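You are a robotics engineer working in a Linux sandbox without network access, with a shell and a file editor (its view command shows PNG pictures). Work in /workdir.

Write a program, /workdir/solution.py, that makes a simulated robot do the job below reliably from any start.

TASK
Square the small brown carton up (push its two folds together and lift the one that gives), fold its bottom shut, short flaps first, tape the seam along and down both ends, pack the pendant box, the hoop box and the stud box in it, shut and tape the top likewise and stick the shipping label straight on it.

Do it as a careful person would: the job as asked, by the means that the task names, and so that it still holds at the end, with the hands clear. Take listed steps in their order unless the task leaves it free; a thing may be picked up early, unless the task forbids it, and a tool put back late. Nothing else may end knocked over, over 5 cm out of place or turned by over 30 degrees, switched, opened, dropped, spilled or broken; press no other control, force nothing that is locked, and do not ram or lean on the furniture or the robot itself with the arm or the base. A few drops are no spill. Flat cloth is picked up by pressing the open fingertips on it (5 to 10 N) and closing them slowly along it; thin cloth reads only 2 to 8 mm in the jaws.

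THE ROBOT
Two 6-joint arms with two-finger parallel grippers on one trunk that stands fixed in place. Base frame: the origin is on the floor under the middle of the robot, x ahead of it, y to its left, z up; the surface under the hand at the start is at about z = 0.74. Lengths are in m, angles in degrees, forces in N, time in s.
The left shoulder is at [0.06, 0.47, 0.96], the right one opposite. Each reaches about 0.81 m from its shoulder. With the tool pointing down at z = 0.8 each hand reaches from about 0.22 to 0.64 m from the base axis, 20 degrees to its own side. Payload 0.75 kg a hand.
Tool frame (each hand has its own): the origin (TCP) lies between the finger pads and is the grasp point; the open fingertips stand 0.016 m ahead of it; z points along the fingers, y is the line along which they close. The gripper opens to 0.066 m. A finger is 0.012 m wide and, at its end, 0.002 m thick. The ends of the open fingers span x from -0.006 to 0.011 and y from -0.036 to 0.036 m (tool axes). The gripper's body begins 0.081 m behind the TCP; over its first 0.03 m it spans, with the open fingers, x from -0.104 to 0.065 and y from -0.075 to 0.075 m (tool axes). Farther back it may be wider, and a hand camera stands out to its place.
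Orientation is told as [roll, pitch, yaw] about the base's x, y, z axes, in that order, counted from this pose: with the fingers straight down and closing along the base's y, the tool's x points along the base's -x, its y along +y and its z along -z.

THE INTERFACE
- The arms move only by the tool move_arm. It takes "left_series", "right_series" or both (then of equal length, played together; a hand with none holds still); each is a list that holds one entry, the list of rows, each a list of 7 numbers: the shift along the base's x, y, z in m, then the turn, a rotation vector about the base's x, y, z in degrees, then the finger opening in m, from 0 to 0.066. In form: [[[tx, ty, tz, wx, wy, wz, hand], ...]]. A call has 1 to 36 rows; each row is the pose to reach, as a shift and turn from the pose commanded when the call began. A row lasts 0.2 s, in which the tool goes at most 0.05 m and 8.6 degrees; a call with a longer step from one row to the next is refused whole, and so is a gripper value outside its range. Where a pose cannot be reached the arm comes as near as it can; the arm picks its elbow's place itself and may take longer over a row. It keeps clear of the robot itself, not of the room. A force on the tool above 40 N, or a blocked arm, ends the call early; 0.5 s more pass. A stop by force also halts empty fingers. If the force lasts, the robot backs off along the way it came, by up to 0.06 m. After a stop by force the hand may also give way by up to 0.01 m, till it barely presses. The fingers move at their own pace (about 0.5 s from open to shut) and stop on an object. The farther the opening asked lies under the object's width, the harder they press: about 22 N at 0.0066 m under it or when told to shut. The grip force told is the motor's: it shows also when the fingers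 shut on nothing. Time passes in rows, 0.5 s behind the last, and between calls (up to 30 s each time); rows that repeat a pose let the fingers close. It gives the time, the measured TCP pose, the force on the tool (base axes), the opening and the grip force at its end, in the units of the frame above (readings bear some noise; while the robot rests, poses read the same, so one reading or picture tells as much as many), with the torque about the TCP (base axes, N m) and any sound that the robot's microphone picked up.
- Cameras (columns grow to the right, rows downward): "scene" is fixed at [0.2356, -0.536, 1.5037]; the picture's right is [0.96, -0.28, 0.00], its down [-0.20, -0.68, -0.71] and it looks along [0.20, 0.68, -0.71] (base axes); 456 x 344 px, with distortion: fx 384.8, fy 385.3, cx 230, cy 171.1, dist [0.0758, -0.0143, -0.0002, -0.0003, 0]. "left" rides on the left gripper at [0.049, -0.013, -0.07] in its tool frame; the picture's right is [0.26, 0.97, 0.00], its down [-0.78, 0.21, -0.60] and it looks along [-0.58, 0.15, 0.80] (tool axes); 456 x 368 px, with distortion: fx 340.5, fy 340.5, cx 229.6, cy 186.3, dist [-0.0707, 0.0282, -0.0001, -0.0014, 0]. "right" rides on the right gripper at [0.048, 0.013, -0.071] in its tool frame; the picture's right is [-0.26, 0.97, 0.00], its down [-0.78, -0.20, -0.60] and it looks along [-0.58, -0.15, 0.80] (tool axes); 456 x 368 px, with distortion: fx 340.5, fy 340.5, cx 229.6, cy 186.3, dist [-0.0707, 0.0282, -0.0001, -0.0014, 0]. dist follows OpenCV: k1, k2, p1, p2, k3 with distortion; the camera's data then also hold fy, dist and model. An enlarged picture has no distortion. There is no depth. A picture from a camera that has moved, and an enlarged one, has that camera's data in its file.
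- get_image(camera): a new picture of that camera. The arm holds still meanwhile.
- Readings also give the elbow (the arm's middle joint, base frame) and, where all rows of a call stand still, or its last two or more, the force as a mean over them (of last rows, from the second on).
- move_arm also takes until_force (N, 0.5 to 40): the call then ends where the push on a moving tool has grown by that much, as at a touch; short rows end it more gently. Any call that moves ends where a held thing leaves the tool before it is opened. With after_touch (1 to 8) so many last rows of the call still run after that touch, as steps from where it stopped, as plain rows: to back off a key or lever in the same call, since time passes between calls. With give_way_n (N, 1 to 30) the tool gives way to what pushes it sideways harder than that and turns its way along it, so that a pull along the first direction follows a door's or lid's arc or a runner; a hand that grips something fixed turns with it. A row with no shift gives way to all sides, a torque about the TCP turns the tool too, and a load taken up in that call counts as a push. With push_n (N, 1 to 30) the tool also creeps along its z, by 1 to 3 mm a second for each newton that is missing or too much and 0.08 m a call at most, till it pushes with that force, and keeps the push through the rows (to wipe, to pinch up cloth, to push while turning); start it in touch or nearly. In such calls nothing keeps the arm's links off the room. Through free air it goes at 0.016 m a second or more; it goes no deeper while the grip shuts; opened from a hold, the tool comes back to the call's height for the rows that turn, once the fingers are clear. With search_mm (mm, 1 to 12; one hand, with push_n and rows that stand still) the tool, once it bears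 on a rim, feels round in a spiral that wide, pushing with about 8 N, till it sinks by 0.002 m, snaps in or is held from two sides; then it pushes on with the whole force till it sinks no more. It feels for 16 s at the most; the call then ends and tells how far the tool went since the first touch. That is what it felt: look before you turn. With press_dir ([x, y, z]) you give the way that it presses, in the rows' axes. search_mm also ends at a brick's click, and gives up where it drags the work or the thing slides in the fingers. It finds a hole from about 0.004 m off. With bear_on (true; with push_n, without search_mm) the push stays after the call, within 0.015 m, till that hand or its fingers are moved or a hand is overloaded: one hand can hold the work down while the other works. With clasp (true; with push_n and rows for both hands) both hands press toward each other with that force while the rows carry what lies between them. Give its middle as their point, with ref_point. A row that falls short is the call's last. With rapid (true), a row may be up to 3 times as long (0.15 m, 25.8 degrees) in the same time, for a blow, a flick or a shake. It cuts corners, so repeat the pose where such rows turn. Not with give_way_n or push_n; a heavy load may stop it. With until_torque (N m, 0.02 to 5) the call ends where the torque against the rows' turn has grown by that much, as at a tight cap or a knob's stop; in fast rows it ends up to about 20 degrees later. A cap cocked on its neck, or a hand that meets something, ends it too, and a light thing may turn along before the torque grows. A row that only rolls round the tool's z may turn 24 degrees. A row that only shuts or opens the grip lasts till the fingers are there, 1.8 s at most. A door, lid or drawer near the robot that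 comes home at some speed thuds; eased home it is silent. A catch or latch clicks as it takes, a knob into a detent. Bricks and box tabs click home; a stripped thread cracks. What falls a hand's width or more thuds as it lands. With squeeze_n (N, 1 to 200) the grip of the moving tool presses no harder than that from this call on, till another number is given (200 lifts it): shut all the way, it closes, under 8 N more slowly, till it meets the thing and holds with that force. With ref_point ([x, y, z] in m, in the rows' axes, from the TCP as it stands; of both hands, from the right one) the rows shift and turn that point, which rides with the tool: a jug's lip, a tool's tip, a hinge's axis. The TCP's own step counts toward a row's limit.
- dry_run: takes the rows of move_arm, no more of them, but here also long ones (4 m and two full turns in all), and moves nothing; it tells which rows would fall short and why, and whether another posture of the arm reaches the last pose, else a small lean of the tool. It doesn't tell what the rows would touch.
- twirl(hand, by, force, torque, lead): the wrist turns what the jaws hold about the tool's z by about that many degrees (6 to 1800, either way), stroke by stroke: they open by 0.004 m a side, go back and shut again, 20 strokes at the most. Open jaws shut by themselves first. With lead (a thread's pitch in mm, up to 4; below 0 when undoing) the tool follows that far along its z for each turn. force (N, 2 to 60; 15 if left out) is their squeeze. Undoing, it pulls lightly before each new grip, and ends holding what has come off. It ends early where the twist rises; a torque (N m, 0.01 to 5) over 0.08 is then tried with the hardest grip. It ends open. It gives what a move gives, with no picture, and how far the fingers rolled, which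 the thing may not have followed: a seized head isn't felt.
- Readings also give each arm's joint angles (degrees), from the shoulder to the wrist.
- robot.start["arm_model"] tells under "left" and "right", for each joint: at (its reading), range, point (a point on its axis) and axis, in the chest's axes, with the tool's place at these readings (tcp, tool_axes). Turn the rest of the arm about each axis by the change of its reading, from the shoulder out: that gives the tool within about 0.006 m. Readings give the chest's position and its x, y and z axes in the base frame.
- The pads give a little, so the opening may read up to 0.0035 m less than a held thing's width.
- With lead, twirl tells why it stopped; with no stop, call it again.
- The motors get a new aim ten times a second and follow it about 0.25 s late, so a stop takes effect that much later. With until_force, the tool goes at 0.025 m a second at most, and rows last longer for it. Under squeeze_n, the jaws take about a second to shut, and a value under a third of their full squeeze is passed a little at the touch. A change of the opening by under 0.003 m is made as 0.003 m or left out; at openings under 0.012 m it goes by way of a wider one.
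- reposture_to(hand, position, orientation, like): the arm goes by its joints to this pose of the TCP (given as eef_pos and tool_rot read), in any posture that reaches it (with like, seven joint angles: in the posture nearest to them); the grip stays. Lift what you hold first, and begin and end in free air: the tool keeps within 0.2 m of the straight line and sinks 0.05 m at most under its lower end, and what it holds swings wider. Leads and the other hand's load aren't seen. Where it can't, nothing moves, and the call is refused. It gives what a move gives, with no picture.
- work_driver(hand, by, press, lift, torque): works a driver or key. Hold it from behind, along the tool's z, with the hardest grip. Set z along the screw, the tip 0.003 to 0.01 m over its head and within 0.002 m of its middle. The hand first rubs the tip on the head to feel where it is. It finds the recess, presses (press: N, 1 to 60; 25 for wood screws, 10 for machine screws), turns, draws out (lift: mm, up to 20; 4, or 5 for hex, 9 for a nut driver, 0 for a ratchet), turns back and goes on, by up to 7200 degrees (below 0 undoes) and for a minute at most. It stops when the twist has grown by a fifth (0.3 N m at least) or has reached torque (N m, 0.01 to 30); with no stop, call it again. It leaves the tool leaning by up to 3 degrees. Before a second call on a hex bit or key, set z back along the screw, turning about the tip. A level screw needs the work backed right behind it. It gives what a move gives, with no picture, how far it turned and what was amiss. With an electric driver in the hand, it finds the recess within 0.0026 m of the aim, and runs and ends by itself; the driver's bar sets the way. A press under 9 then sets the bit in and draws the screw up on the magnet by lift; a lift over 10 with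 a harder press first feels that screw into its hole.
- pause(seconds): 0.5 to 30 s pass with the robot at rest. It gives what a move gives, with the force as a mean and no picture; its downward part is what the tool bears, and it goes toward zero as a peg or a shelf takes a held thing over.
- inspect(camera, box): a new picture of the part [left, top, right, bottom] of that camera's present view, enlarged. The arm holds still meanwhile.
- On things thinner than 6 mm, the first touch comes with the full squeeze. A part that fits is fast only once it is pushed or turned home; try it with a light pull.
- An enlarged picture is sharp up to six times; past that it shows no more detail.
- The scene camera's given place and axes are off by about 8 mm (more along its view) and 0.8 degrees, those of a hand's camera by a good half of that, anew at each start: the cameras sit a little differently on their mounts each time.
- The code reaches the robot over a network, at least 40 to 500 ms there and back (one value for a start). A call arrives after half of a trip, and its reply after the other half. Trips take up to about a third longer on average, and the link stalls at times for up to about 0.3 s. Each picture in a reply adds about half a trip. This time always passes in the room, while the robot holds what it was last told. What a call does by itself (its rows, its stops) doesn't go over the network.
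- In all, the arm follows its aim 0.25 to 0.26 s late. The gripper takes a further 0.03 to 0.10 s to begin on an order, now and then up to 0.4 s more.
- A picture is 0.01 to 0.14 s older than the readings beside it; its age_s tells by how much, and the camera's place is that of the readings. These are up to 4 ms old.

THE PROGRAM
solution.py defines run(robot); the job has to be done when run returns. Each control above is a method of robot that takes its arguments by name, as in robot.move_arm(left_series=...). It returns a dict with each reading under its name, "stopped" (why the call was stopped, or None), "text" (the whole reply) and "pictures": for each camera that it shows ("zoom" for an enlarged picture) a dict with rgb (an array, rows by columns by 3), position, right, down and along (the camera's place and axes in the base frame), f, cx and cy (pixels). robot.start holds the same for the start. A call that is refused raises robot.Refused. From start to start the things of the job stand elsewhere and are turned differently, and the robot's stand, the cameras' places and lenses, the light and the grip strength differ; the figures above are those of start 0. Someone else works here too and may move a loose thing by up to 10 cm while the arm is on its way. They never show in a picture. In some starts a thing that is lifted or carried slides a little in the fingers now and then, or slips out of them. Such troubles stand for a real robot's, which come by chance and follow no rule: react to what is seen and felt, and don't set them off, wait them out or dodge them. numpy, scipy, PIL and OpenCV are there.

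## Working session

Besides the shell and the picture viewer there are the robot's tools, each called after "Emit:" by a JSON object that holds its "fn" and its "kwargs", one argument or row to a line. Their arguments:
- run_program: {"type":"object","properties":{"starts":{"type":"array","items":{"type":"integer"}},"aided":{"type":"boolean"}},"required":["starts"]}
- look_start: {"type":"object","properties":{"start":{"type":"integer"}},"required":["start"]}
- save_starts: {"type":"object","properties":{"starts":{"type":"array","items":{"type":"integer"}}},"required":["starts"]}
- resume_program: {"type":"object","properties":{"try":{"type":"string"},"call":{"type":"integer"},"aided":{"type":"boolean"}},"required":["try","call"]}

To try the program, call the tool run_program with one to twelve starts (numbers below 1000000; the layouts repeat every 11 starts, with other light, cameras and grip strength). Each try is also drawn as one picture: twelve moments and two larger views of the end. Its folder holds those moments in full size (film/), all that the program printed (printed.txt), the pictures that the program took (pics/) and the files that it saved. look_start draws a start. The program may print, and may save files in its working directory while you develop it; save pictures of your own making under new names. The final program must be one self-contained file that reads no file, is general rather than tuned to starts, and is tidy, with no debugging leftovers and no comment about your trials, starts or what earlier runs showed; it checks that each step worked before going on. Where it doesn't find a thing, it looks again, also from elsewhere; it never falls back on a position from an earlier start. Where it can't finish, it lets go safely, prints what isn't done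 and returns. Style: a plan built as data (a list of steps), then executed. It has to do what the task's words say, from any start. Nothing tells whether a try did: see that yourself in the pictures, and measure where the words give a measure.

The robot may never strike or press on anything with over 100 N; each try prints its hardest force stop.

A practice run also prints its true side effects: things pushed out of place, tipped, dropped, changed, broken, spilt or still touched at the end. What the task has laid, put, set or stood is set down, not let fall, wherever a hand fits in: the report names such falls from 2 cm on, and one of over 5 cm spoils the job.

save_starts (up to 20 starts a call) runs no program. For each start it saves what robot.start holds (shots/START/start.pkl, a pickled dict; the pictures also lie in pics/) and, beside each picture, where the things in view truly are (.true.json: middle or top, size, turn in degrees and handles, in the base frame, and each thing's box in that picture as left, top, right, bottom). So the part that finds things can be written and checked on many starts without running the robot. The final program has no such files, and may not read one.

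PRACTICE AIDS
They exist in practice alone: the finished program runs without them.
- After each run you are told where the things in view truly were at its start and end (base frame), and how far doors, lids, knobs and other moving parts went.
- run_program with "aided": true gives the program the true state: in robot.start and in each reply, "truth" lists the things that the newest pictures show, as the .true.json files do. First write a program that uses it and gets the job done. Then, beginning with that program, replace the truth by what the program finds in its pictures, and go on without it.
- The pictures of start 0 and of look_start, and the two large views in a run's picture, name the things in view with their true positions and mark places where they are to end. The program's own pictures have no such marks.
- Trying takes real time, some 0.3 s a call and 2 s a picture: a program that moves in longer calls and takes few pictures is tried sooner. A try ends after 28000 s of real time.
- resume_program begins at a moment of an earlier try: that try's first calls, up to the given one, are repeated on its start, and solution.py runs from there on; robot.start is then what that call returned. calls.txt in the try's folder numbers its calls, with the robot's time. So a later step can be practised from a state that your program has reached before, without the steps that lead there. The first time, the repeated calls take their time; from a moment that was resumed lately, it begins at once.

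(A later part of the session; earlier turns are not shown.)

Emit:
{"fn": "run_program", "kwargs": {
  "starts": [1024,1025,1026,1027,1028,1029]
}}

```text
start 1024: the program ran to its end; ended at 1430 s after 824 calls; force stops 0; side effects: none; picture: runs/137_start1024/film.png
truly, at the start (base frame, m): small brown carton middle [0.415, 0.256, 0.742], turned -82.0 degrees; pendant box middle [0.272, -0.022, 0.757], turned 99.0 degrees; small brown carton inside top [0.376, 0.25, 0.818], turned -82.0 degrees; hoop box middle [0.381, -0.129, 0.757], turned -95.0 degrees; stud box middle [0.269, -0.157, 0.757], turned 151.0 degrees; shipping label middle [0.536, -0.104, 0.815], turned -77.0 degrees; small brown carton back bottom flap middle [0.354, 0.095, 0.751], turned to 0.0 degrees (shut 90.0, open 0.0); small brown carton back wall middle [0.437, 0.107, 0.751], turned to 178.0 degrees (shut 90.0, open 0.0); small brown carton front bottom flap middle [0.332, 0.243, 0.742], turned to 0.0 degrees (shut 90.0, open 0.0); small brown carton left bottom flap middle [0.332, 0.269, 0.748], turned to 0.0 degrees (shut 90.0, open 0.0); small brown carton left wall middle [0.412, 0.28, 0.748], turned to 2.0 degrees (shut 90.0, open 0.0); small brown carton right bottom flap middle [0.362, 0.071, 0.744], turned to -0.0 degrees (shut 90.0, open 0.0); small brown carton right wall middle [0.441, 0.082, 0.744], turned to 2.0 degrees (shut 90.0, open 0.0); small brown carton back top flap middle [0.52, 0.12, 0.751], turned to 0.0 degrees (shut 90.0, open 0.0); small brown carton front top flap middle [0.498, 0.268, 0.742], turned to 0.0 degrees (shut 90.0, open 0.0); small brown carton left top flap middle [0.491, 0.292, 0.748], turned to 0.0 degrees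 (shut 90.0, open 0.0)
truly, at the end (base frame, m): small brown carton middle [0.467, 0.109, 0.787], turned -103.0 degrees; shipping label middle [0.355, 0.132, 0.835], turned -13.0 degrees; red tape gun middle [0.416, 0.507, 0.769], turned 16.0 degrees; small brown carton left wall middle [0.414, 0.223, 0.787], turned to 87.4 degrees (shut 90.0, open 0.0); small brown carton left top flap middle [0.408, 0.185, 0.829], turned to 89.9 degrees (shut 90.0, open 0.0); small brown carton back top flap middle [0.353, 0.129, 0.833], turned to 90.3 degrees (shut 90.0, open 0.0); small brown carton back wall middle [0.316, 0.137, 0.787], turned to 92.6 degrees (shut 90.0, open 0.0); hook bar middle [0.497, -0.52, 0.748], turned -90.0 degrees; small brown carton front top flap middle [0.43, 0.118, 0.833], turned to 90.2 degrees (shut 90.0, open 0.0); small brown carton back bottom flap middle [0.353, 0.129, 0.742], turned to 90.0 degrees (shut 90.0, open 0.0)
truly, parts that move: small brown carton back bottom flap turns from 90 (shut) to 0 (open) degrees: 0 at the start, 0 to 90.3 on the way, 90 at the end; small brown carton back wall turns from 90 (shut) to 0 (open) degrees: 178 at the start, 45 to 178 on the way, 92.6 at the end; small brown carton front bottom flap turns from 90 (shut) to 0 (open) degrees: 0 at the start, 0 to 90.3 on the way, 90 at the end; small brown carton left bottom flap turns from 90 (shut) to 0 (open) degrees: 0 at the start, 0 to 96.4 on the way, 89.7 at the end; small brown carton left wall turns from 90 (shut) to 0 (open) degrees: 2 at the start, 2 to 135 on the way, 87.4 at the end; small brown carton right bottom flap turns from 90 (shut) to 0 (open) degrees: -0 at the start, -0 to 96.3 on the way, 89.7 at the end; small brown carton right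 wall turns from 90 (shut) to 0 (open) degrees: 2 at the start, 2 to 135 on the way, 87.4 at the end; small brown carton back top flap turns from 90 (shut) to 0 (open) degrees: 0 at the start, -0.5 to 90.3 on the way, 90.3 at the end

start 1025: the program ran to its end; ended at 1240 s after 859 calls; force stops 0; side effects: none; picture: runs/137_start1025/film.png
truly, at the start (base frame, m): pendant box middle [0.477, -0.169, 0.757], turned 6.0 degrees; small brown carton inside top [0.413, 0.228, 0.819], turned -64.0 degrees; hoop box middle [0.354, 0.016, 0.757], turned -90.0 degrees; stud box middle [0.539, -0.058, 0.757], turned -76.0 degrees; shipping label middle [0.619, -0.081, 0.815], turned -91.0 degrees; small brown carton left wall middle [0.438, 0.268, 0.748], turned to 2.0 degrees (shut 90.0, open 0.0); small brown carton left top flap middle [0.51, 0.303, 0.748], turned to 0.0 degrees (shut 90.0, open 0.0); small brown carton front top flap middle [0.524, 0.282, 0.742], turned to -0.0 degrees (shut 90.0, open 0.0); small brown carton left bottom flap middle [0.366, 0.233, 0.748], turned to 0.0 degrees (shut 90.0, open 0.0); small brown carton front bottom flap middle [0.373, 0.209, 0.742], turned to -0.0 degrees (shut 90.0, open 0.0); small brown carton back wall middle [0.514, 0.11, 0.751], turned to 178.0 degrees (shut 90.0, open 0.0); red tape gun middle [0.504, 0.504, 0.769], turned 10.0 degrees; small brown carton back top flap middle [0.589, 0.147, 0.751], turned to 0.0 degrees (shut 90.0, open 0.0); small brown carton back bottom flap middle [0.438, 0.074, 0.751], turned to 0.0 degrees (shut 90.0, open 0.0); leaflet middle [0.854, 0.301, 0.873], turned -95.0 degrees
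truly, at the end (base frame, m): small brown carton middle [0.494, 0.1, 0.787], turned -102.0 degrees; shipping label middle [0.381, 0.124, 0.835], turned -13.0 degrees; red tape gun middle [0.497, 0.504, 0.769], turned 16.0 degrees; small brown carton left wall middle [0.441, 0.216, 0.787], turned to 89.5 degrees (shut 90.0, open 0.0); small brown carton left top flap middle [0.433, 0.178, 0.829], turned to 89.9 degrees (shut 90.0, open 0.0); small brown carton back top flap middle [0.381, 0.124, 0.833], turned to 90.2 degrees (shut 90.0, open 0.0); small brown carton back wall middle [0.344, 0.132, 0.787], turned to 90.5 degrees (shut 90.0, open 0.0)
truly, parts that move: small brown carton left wall turns from 90 (shut) to 0 (open) degrees: 2 at the start, 2 to 135 on the way, 89.5 at the end; small brown carton left top flap turns from 90 (shut) to 0 (open) degrees: 0 at the start, 0 to 94.8 on the way, 89.9 at the end; small brown carton front top flap turns from 90 (shut) to 0 (open) degrees: -0 at the start, -1.4 to 90.3 on the way, 90.2 at the end; small brown carton left bottom flap turns from 90 (shut) to 0 (open) degrees: 0 at the start, 0 to 94.1 on the way, 89.7 at the end; small brown carton front bottom flap turns from 90 (shut) to 0 (open) degrees: -0 at the start, -1.6 to 90.3 on the way, 90 at the end; small brown carton back wall turns from 90 (shut) to 0 (open) degrees: 178 at the start, 45 to 178 on the way, 90.5 at the end; small brown carton back top flap turns from 90 (shut) to 0 (open) degrees: 0 at the start, -0.8 to 90.3 on the way, 90.2 at the end; small brown carton back bottom flap turns from 90 (shut) to 0 (open) degrees: 0 at the start, -0.7 to 90.3 on the way, 90 at the end
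pack: the pendant box is not in the hand

start 1026: the program ran to its end; ended at 1296 s after 858 calls; force stops 0; side effects: none; picture: runs/137_start1026/film.png
truly, at the start (base frame, m): pendant box middle [0.304, -0.074, 0.757], turned 21.0 degrees; small brown carton inside top [0.486, 0.291, 0.819], turned -127.0 degrees; hoop box middle [0.433, -0.074, 0.757], turned -76.0 degrees; stud box middle [0.525, -0.069, 0.757], turned 97.0 degrees; shipping label middle [0.609, -0.041, 0.815], turned -96.0 degrees; small brown carton back bottom flap middle [0.36, 0.198, 0.751], turned to 0.0 degrees (shut 90.0, open 0.0); small brown carton back wall middle [0.427, 0.147, 0.751], turned to 178.0 degrees (shut 90.0, open 0.0); hook bar middle [0.547, -0.52, 0.748], turned -90.0 degrees; small brown carton front bottom flap middle [0.45, 0.317, 0.742], turned to -0.0 degrees (shut 90.0, open 0.0); small brown carton back top flap middle [0.494, 0.097, 0.751], turned to 0.0 degrees (shut 90.0, open 0.0); small brown carton left bottom flap middle [0.468, 0.335, 0.748], turned to 0.0 degrees (shut 90.0, open 0.0); small brown carton left wall middle [0.532, 0.287, 0.748], turned to 2.0 degrees (shut 90.0, open 0.0); small brown carton front top flap middle [0.584, 0.217, 0.742], turned to -0.0 degrees (shut 90.0, open 0.0); rack foot middle [0.655, -0.52, 0.859], turned -90.0 degrees; small brown carton left top flap middle [0.596, 0.239, 0.748], turned to 0.0 degrees (shut 90.0, open 0.0); red tape gun middle [0.454, 0.504, 0.769], turned 10.0 degrees
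truly, at the end (base frame, m): small brown carton middle [0.465, 0.115, 0.787], turned -91.0 degrees; shipping label middle [0.349, 0.116, 0.835], turned 2.0 degrees; red tape gun middle [0.463, 0.507, 0.769], turned 16.0 degrees; small brown carton left wall middle [0.391, 0.218, 0.787], turned to 89.4 degrees (shut 90.0, open 0.0); small brown carton left top flap middle [0.39, 0.18, 0.829], turned to 89.9 degrees (shut 90.0, open 0.0); small brown carton back top flap middle [0.35, 0.116, 0.833], turned to 90.2 degrees (shut 90.0, open 0.0); small brown carton back wall middle [0.312, 0.117, 0.787], turned to 90.6 degrees (shut 90.0, open 0.0); small brown carton front top flap middle [0.427, 0.116, 0.833], turned to 90.1 degrees (shut 90.0, open 0.0)
truly, parts that move: small brown carton back bottom flap turns from 90 (shut) to 0 (open) degrees: 0 at the start, -0.3 to 90.3 on the way, 90 at the end; small brown carton back wall turns from 90 (shut) to 0 (open) degrees: 178 at the start, 45 to 178 on the way, 90.6 at the end; small brown carton front bottom flap turns from 90 (shut) to 0 (open) degrees: -0 at the start, -0.1 to 90.3 on the way, 90 at the end; small brown carton back top flap turns from 90 (shut) to 0 (open) degrees: 0 at the start, -0.2 to 90.3 on the way, 90.2 at the end; small brown carton left bottom flap turns from 90 (shut) to 0 (open) degrees: 0 at the start, 0 to 93.8 on the way, 89.7 at the end; small brown carton left wall turns from 90 (shut) to 0 (open) degrees: 2 at the start, 2 to 135 on the way, 89.4 at the end; small brown carton front top flap turns from 90 (shut) to 0 (open) degrees: -0 at the start, -1.5 to 90.3 on the way, 90.1 at the end; small brown carton left top flap turns from 90 (shut) to 0 (open) degrees: 0 at the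 start, 0 to 94 on the way, 89.9 at the end

start 1027: the program ran to its end; ended at 1352 s after 877 calls; force stops 0; side effects: none; picture: runs/137_start1027/film.png
truly, at the start (base frame, m): pendant box middle [0.44, 0.081, 0.757], turned 13.0 degrees; small brown carton inside top [0.391, 0.392, 0.818], turned -127.0 degrees; hoop box middle [0.287, -0.03, 0.757], turned 49.0 degrees; stud box middle [0.482, -0.109, 0.757], turned 145.0 degrees; shipping label middle [0.594, 0.053, 0.815], turned -101.0 degrees; small brown carton left wall middle [0.438, 0.388, 0.748], turned to 2.0 degrees (shut 90.0, open 0.0); small brown carton left bottom flap middle [0.374, 0.436, 0.748], turned to 0.0 degrees (shut 90.0, open 0.0); small brown carton front bottom flap middle [0.356, 0.418, 0.742], turned to 0.0 degrees (shut 90.0, open 0.0); small brown carton left top flap middle [0.502, 0.341, 0.748], turned to 0.0 degrees (shut 90.0, open 0.0); small brown carton front top flap middle [0.49, 0.318, 0.742], turned to 0.0 degrees (shut 90.0, open 0.0); small brown carton back wall middle [0.334, 0.248, 0.751], turned to 178.0 degrees (shut 90.0, open 0.0); small brown carton back bottom flap middle [0.266, 0.298, 0.751], turned to 0.0 degrees (shut 90.0, open 0.0); small brown carton right wall middle [0.318, 0.228, 0.744], turned to 2.0 degrees (shut 90.0, open 0.0); small brown carton back top flap middle [0.401, 0.198, 0.751], turned to 0.0 degrees (shut 90.0, open 0.0); small brown carton right top flap middle [0.383, 0.18, 0.744], turned to -0.0 degrees (shut 90.0, open 0.0); red tape gun middle [0.404, 0.604, 0.769], turned 10.0 degrees
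truly, at the end (base frame, m): small brown carton middle [0.478, -0.059, 0.787], turned -90.0 degrees; shipping label middle [0.357, -0.057, 0.835], turned 180.0 degrees; red tape gun middle [0.424, 0.601, 0.769], turned 4.0 degrees
truly, parts that move: small brown carton left wall turns from 90 (shut) to 0 (open) degrees: 2 at the start, 2 to 135 on the way, 89.6 at the end; small brown carton left bottom flap turns from 90 (shut) to 0 (open) degrees: 0 at the start, 0 to 96.8 on the way, 89.7 at the end; small brown carton front bottom flap turns from 90 (shut) to 0 (open) degrees: 0 at the start, -1.5 to 90.3 on the way, 90 at the end; small brown carton left top flap turns from 90 (shut) to 0 (open) degrees: 0 at the start, 0 to 93.7 on the way, 89.8 at the end; small brown carton front top flap turns from 90 (shut) to 0 (open) degrees: 0 at the start, -1.9 to 90.3 on the way, 90.1 at the end; small brown carton back wall turns from 90 (shut) to 0 (open) degrees: 178 at the start, 45 to 178 on the way, 90.4 at the end; small brown carton back bottom flap turns from 90 (shut) to 0 (open) degrees: 0 at the start, -0.2 to 90.3 on the way, 90 at the end; small brown carton right wall turns from 90 (shut) to 0 (open) degrees: 2 at the start, 2 to 135 on the way, 89.6 at the end

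start 1028: the program ran to its end; ended at 1601 s after 867 calls; force stops 1, the hardest at 52 N; side effects: none; picture: runs/137_start1028/film.png
truly, at the start (base frame, m): pendant box middle [0.284, -0.09, 0.757], turned -120.0 degrees; small brown carton inside top [0.28, 0.275, 0.818], turned -90.0 degrees; hoop box middle [0.411, -0.108, 0.757], turned -145.0 degrees; stud box middle [0.503, 0.13, 0.757], turned 129.0 degrees; shipping label middle [0.513, -0.05, 0.815], turned -90.0 degrees; small brown carton right top flap middle [0.4, 0.1, 0.744], turned to -0.0 degrees (shut 90.0, open 0.0); label feeder middle [0.551, -0.05, 0.777], turned -90.0 degrees; small brown carton back wall middle [0.32, 0.125, 0.751], turned to 178.0 degrees (shut 90.0, open 0.0); small brown carton back top flap middle [0.404, 0.125, 0.751], turned to 0.0 degrees (shut 90.0, open 0.0); small brown carton left wall middle [0.32, 0.3, 0.748], turned to 2.0 degrees (shut 90.0, open 0.0); small brown carton left top flap middle [0.4, 0.3, 0.748], turned to 0.0 degrees (shut 90.0, open 0.0); small brown carton left bottom flap middle [0.24, 0.3, 0.748], turned to 0.0 degrees (shut 90.0, open 0.0); small brown carton back bottom flap middle [0.236, 0.125, 0.751], turned to 0.0 degrees (shut 90.0, open 0.0); small brown carton front top flap middle [0.404, 0.275, 0.742], turned to 0.0 degrees (shut 90.0, open 0.0); black fan pendant middle [0.455, -0.315, 0.77], turned -90.0 degrees; gold fan pendant middle [0.491, -0.315, 0.77], turned -90.0 degrees
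truly, at the end (base frame, m): small brown carton middle [0.471, 0.106, 0.787], turned -101.0 degrees; shipping label middle [0.357, 0.13, 0.835], turned -11.0 degrees; red tape gun middle [0.355, 0.506, 0.769], turned 16.0 degrees; small brown carton left wall middle [0.415, 0.221, 0.787], turned to 89.6 degrees (shut 90.0, open 0.0); small brown carton left top flap middle [0.408, 0.183, 0.829], turned to 89.9 degrees (shut 90.0, open 0.0); hook bar middle [0.447, -0.52, 0.748], turned -90.0 degrees; small brown carton back top flap middle [0.357, 0.128, 0.833], turned to 90.2 degrees (shut 90.0, open 0.0); small brown carton back wall middle [0.32, 0.136, 0.787], turned to 90.4 degrees (shut 90.0, open 0.0); small brown carton front top flap middle [0.433, 0.114, 0.833], turned to 90.1 degrees (shut 90.0, open 0.0); small brown carton back bottom flap middle [0.357, 0.128, 0.742], turned to 90.0 degrees (shut 90.0, open 0.0)
truly, parts that move: small brown carton right top flap turns from 90 (shut) to 0 (open) degrees: -0 at the start, -0 to 96.8 on the way, 89.9 at the end; small brown carton back wall turns from 90 (shut) to 0 (open) degrees: 178 at the start, 45 to 178 on the way, 90.4 at the end; small brown carton back top flap turns from 90 (shut) to 0 (open) degrees: 0 at the start, -0.4 to 90.3 on the way, 90.2 at the end; small brown carton left wall turns from 90 (shut) to 0 (open) degrees: 2 at the start, 2 to 135 on the way, 89.6 at the end; small brown carton left top flap turns from 90 (shut) to 0 (open) degrees: 0 at the start, 0 to 96.8 on the way, 89.9 at the end; small brown carton left bottom flap turns from 90 (shut) to 0 (open) degrees: 0 at the start, 0 to 96.9 on the way, 89.7 at the end; small brown carton back bottom flap turns from 90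 (shut) to 0 (open) degrees: 0 at the start, -0.7 to 90.3 on the way, 90 at the end; small brown carton front top flap turns from 90 (shut) to 0 (open) degrees: 0 at the start, -1.4 to 90.3 on the way, 90.1 at the end
pack: stopped in row 4 (right hand): the force on the tool passed its limit at 52 N (the readings are from after the stop); the commanded pose is now the measured one

start 1029: the program ran to its end; ended at 1253 s after 863 calls; force stops 0; side effects: none; picture: runs/137_start1029/film.png
truly, at the start (base frame, m): pendant box middle [0.326, -0.148, 0.757], turned -89.0 degrees; small brown carton inside top [0.464, 0.245, 0.818], turned -84.0 degrees; hoop box middle [0.521, -0.03, 0.757], turned 5.0 degrees; stud box middle [0.41, -0.189, 0.757], turned -104.0 degrees; shipping label middle [0.622, -0.084, 0.815], turned -106.0 degrees; small brown carton right bottom flap middle [0.441, 0.067, 0.744], turned to -0.0 degrees (shut 90.0, open 0.0); small brown carton back bottom flap middle [0.434, 0.091, 0.751], turned to 0.0 degrees (shut 90.0, open 0.0); small brown carton front bottom flap middle [0.42, 0.241, 0.742], turned to 0.0 degrees (shut 90.0, open 0.0); small brown carton left bottom flap middle [0.421, 0.266, 0.748], turned to 0.0 degrees (shut 90.0, open 0.0); small brown carton back wall middle [0.518, 0.099, 0.751], turned to 178.0 degrees (shut 90.0, open 0.0); black fan pendant middle [0.555, -0.315, 0.77], turned -90.0 degrees; small brown carton left wall middle [0.501, 0.274, 0.748], turned to 2.0 degrees (shut 90.0, open 0.0); label feeder middle [0.659, -0.095, 0.777], turned -106.0 degrees; gold fan pendant middle [0.591, -0.315, 0.77], turned -90.0 degrees; small brown carton right top flap middle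 [0.6, 0.082, 0.744], turned to -0.0 degrees (shut 90.0, open 0.0); copper fan pendant middle [0.627, -0.315, 0.77], turned -90.0 degrees
truly, at the end (base frame, m): small brown carton middle [0.468, 0.113, 0.787], turned -101.0 degrees; shipping label middle [0.351, 0.14, 0.835], turned -12.0 degrees; red tape gun middle [0.459, 0.5, 0.769], turned 18.0 degrees; small brown carton left wall middle [0.412, 0.227, 0.787], turned to 89.5 degrees (shut 90.0, open 0.0); small brown carton left top flap middle [0.405, 0.19, 0.829], turned to 89.8 degrees (shut 90.0, open 0.0); small brown carton back top flap middle [0.355, 0.134, 0.833], turned to 90.1 degrees (shut 90.0, open 0.0); small brown carton back wall middle [0.317, 0.141, 0.787], turned to 90.5 degrees (shut 90.0, open 0.0); small brown carton front top flap middle [0.431, 0.12, 0.833], turned to 90.1 degrees (shut 90.0, open 0.0)
truly, parts that move: small brown carton right bottom flap turns from 90 (shut) to 0 (open) degrees: -0 at the start, -0 to 95.4 on the way, 89.7 at the end; small brown carton back bottom flap turns from 90 (shut) to 0 (open) degrees: 0 at the start, -1.5 to 90.3 on the way, 90 at the end; small brown carton front bottom flap turns from 90 (shut) to 0 (open) degrees: 0 at the start, -1.8 to 90.3 on the way, 90 at the end; small brown carton left bottom flap turns from 90 (shut) to 0 (open) degrees: 0 at the start, 0 to 96 on the way, 89.7 at the end; small brown carton back wall turns from 90 (shut) to 0 (open) degrees: 178 at the start, 45 to 178 on the way, 90.5 at the end; small brown carton left wall turns from 90 (shut) to 0 (open) degrees: 2 at the start, 2 to 135 on the way, 89.5 at the end; small brown carton right top flap turns from 90 (shut) to 0 (open) degrees: -0 at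 the start, -0 to 94.8 on the way, 89.8 at the end; small brown carton left top flap turns from 90 (shut) to 0 (open) degrees: 0 at the start, 0 to 94.7 on the way, 89.8 at the end
lay_gun: stopped (left hand): the held thing left the tool; the commanded pose is now the measured one
restore_gun: the tape gun did not lie where it was
```

```bash
cd /workdir && cmp solution.py dev/solution_137.py && wc -l solution.py && python3 dev/judge.py '137_start102[4-9]' && cat dev/judge.py
```

```text
2317 solution.py
"""one row a try: the bottom after taping, the packed carton, the top after taping, the label"""
import sys,glob,json,numpy as np
from PIL import Image, ImageDraw
rows=[]
for d in sorted(sum([glob.glob('runs/'+a) for a in sys.argv[1:]],[])):
    Z=[]
    for f in sorted(glob.glob(d+'/pics/*_zoom.json'),key=lambda f:int(f.split('/')[-1].split('_')[0])):
        p=json.load(open(f)); w,h=Image.open(f[:-4]+'png').size
        r=np.array(p['along'])+np.array(p['right'])*(w/2-p['cx'])/p['f']+np.array(p['down'])*(h/2-p['cy'])/p['f']
        t=np.array(p['position'])+r*(0.81-p['position'][2])/r[2]
        Z.append((f[:-4]+'png','g' if t[1]>0.36 else 'b' if t[1]<-0.24 else 'c'))
    Z=Z[4:]; k=''.join(z[1] for z in Z)
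    before=[i for i in range(len(k)-1) if k[i:i+2]=='cg']
    last_box=k.rfind('b') if k.rfind('b')>len(k)/3 else before[-2]-8
    first=[i for i in before if i<last_box]; pick=[first[-1] if first else 0,last_box+1,before[-1],len(k)-1]
    rows.append((d,[Z[min(i,len(Z)-1)][0] for i in pick]))
W,H=400,300; im=Image.new('RGB',(4*W,H*len(rows)))
for j,(d,fs) in enumerate(rows):
    for i,f in enumerate(fs):
        x=Image.open(f).convert('RGB').resize((W,H),Image.LANCZOS); ImageDraw.Draw(x).text((3,3),d[5:]+' '+f.split('/')[-1][:-4],fill=(255,255,0)); im.paste(x,(i*W,j*H))
im.save('pics/m.png')
```

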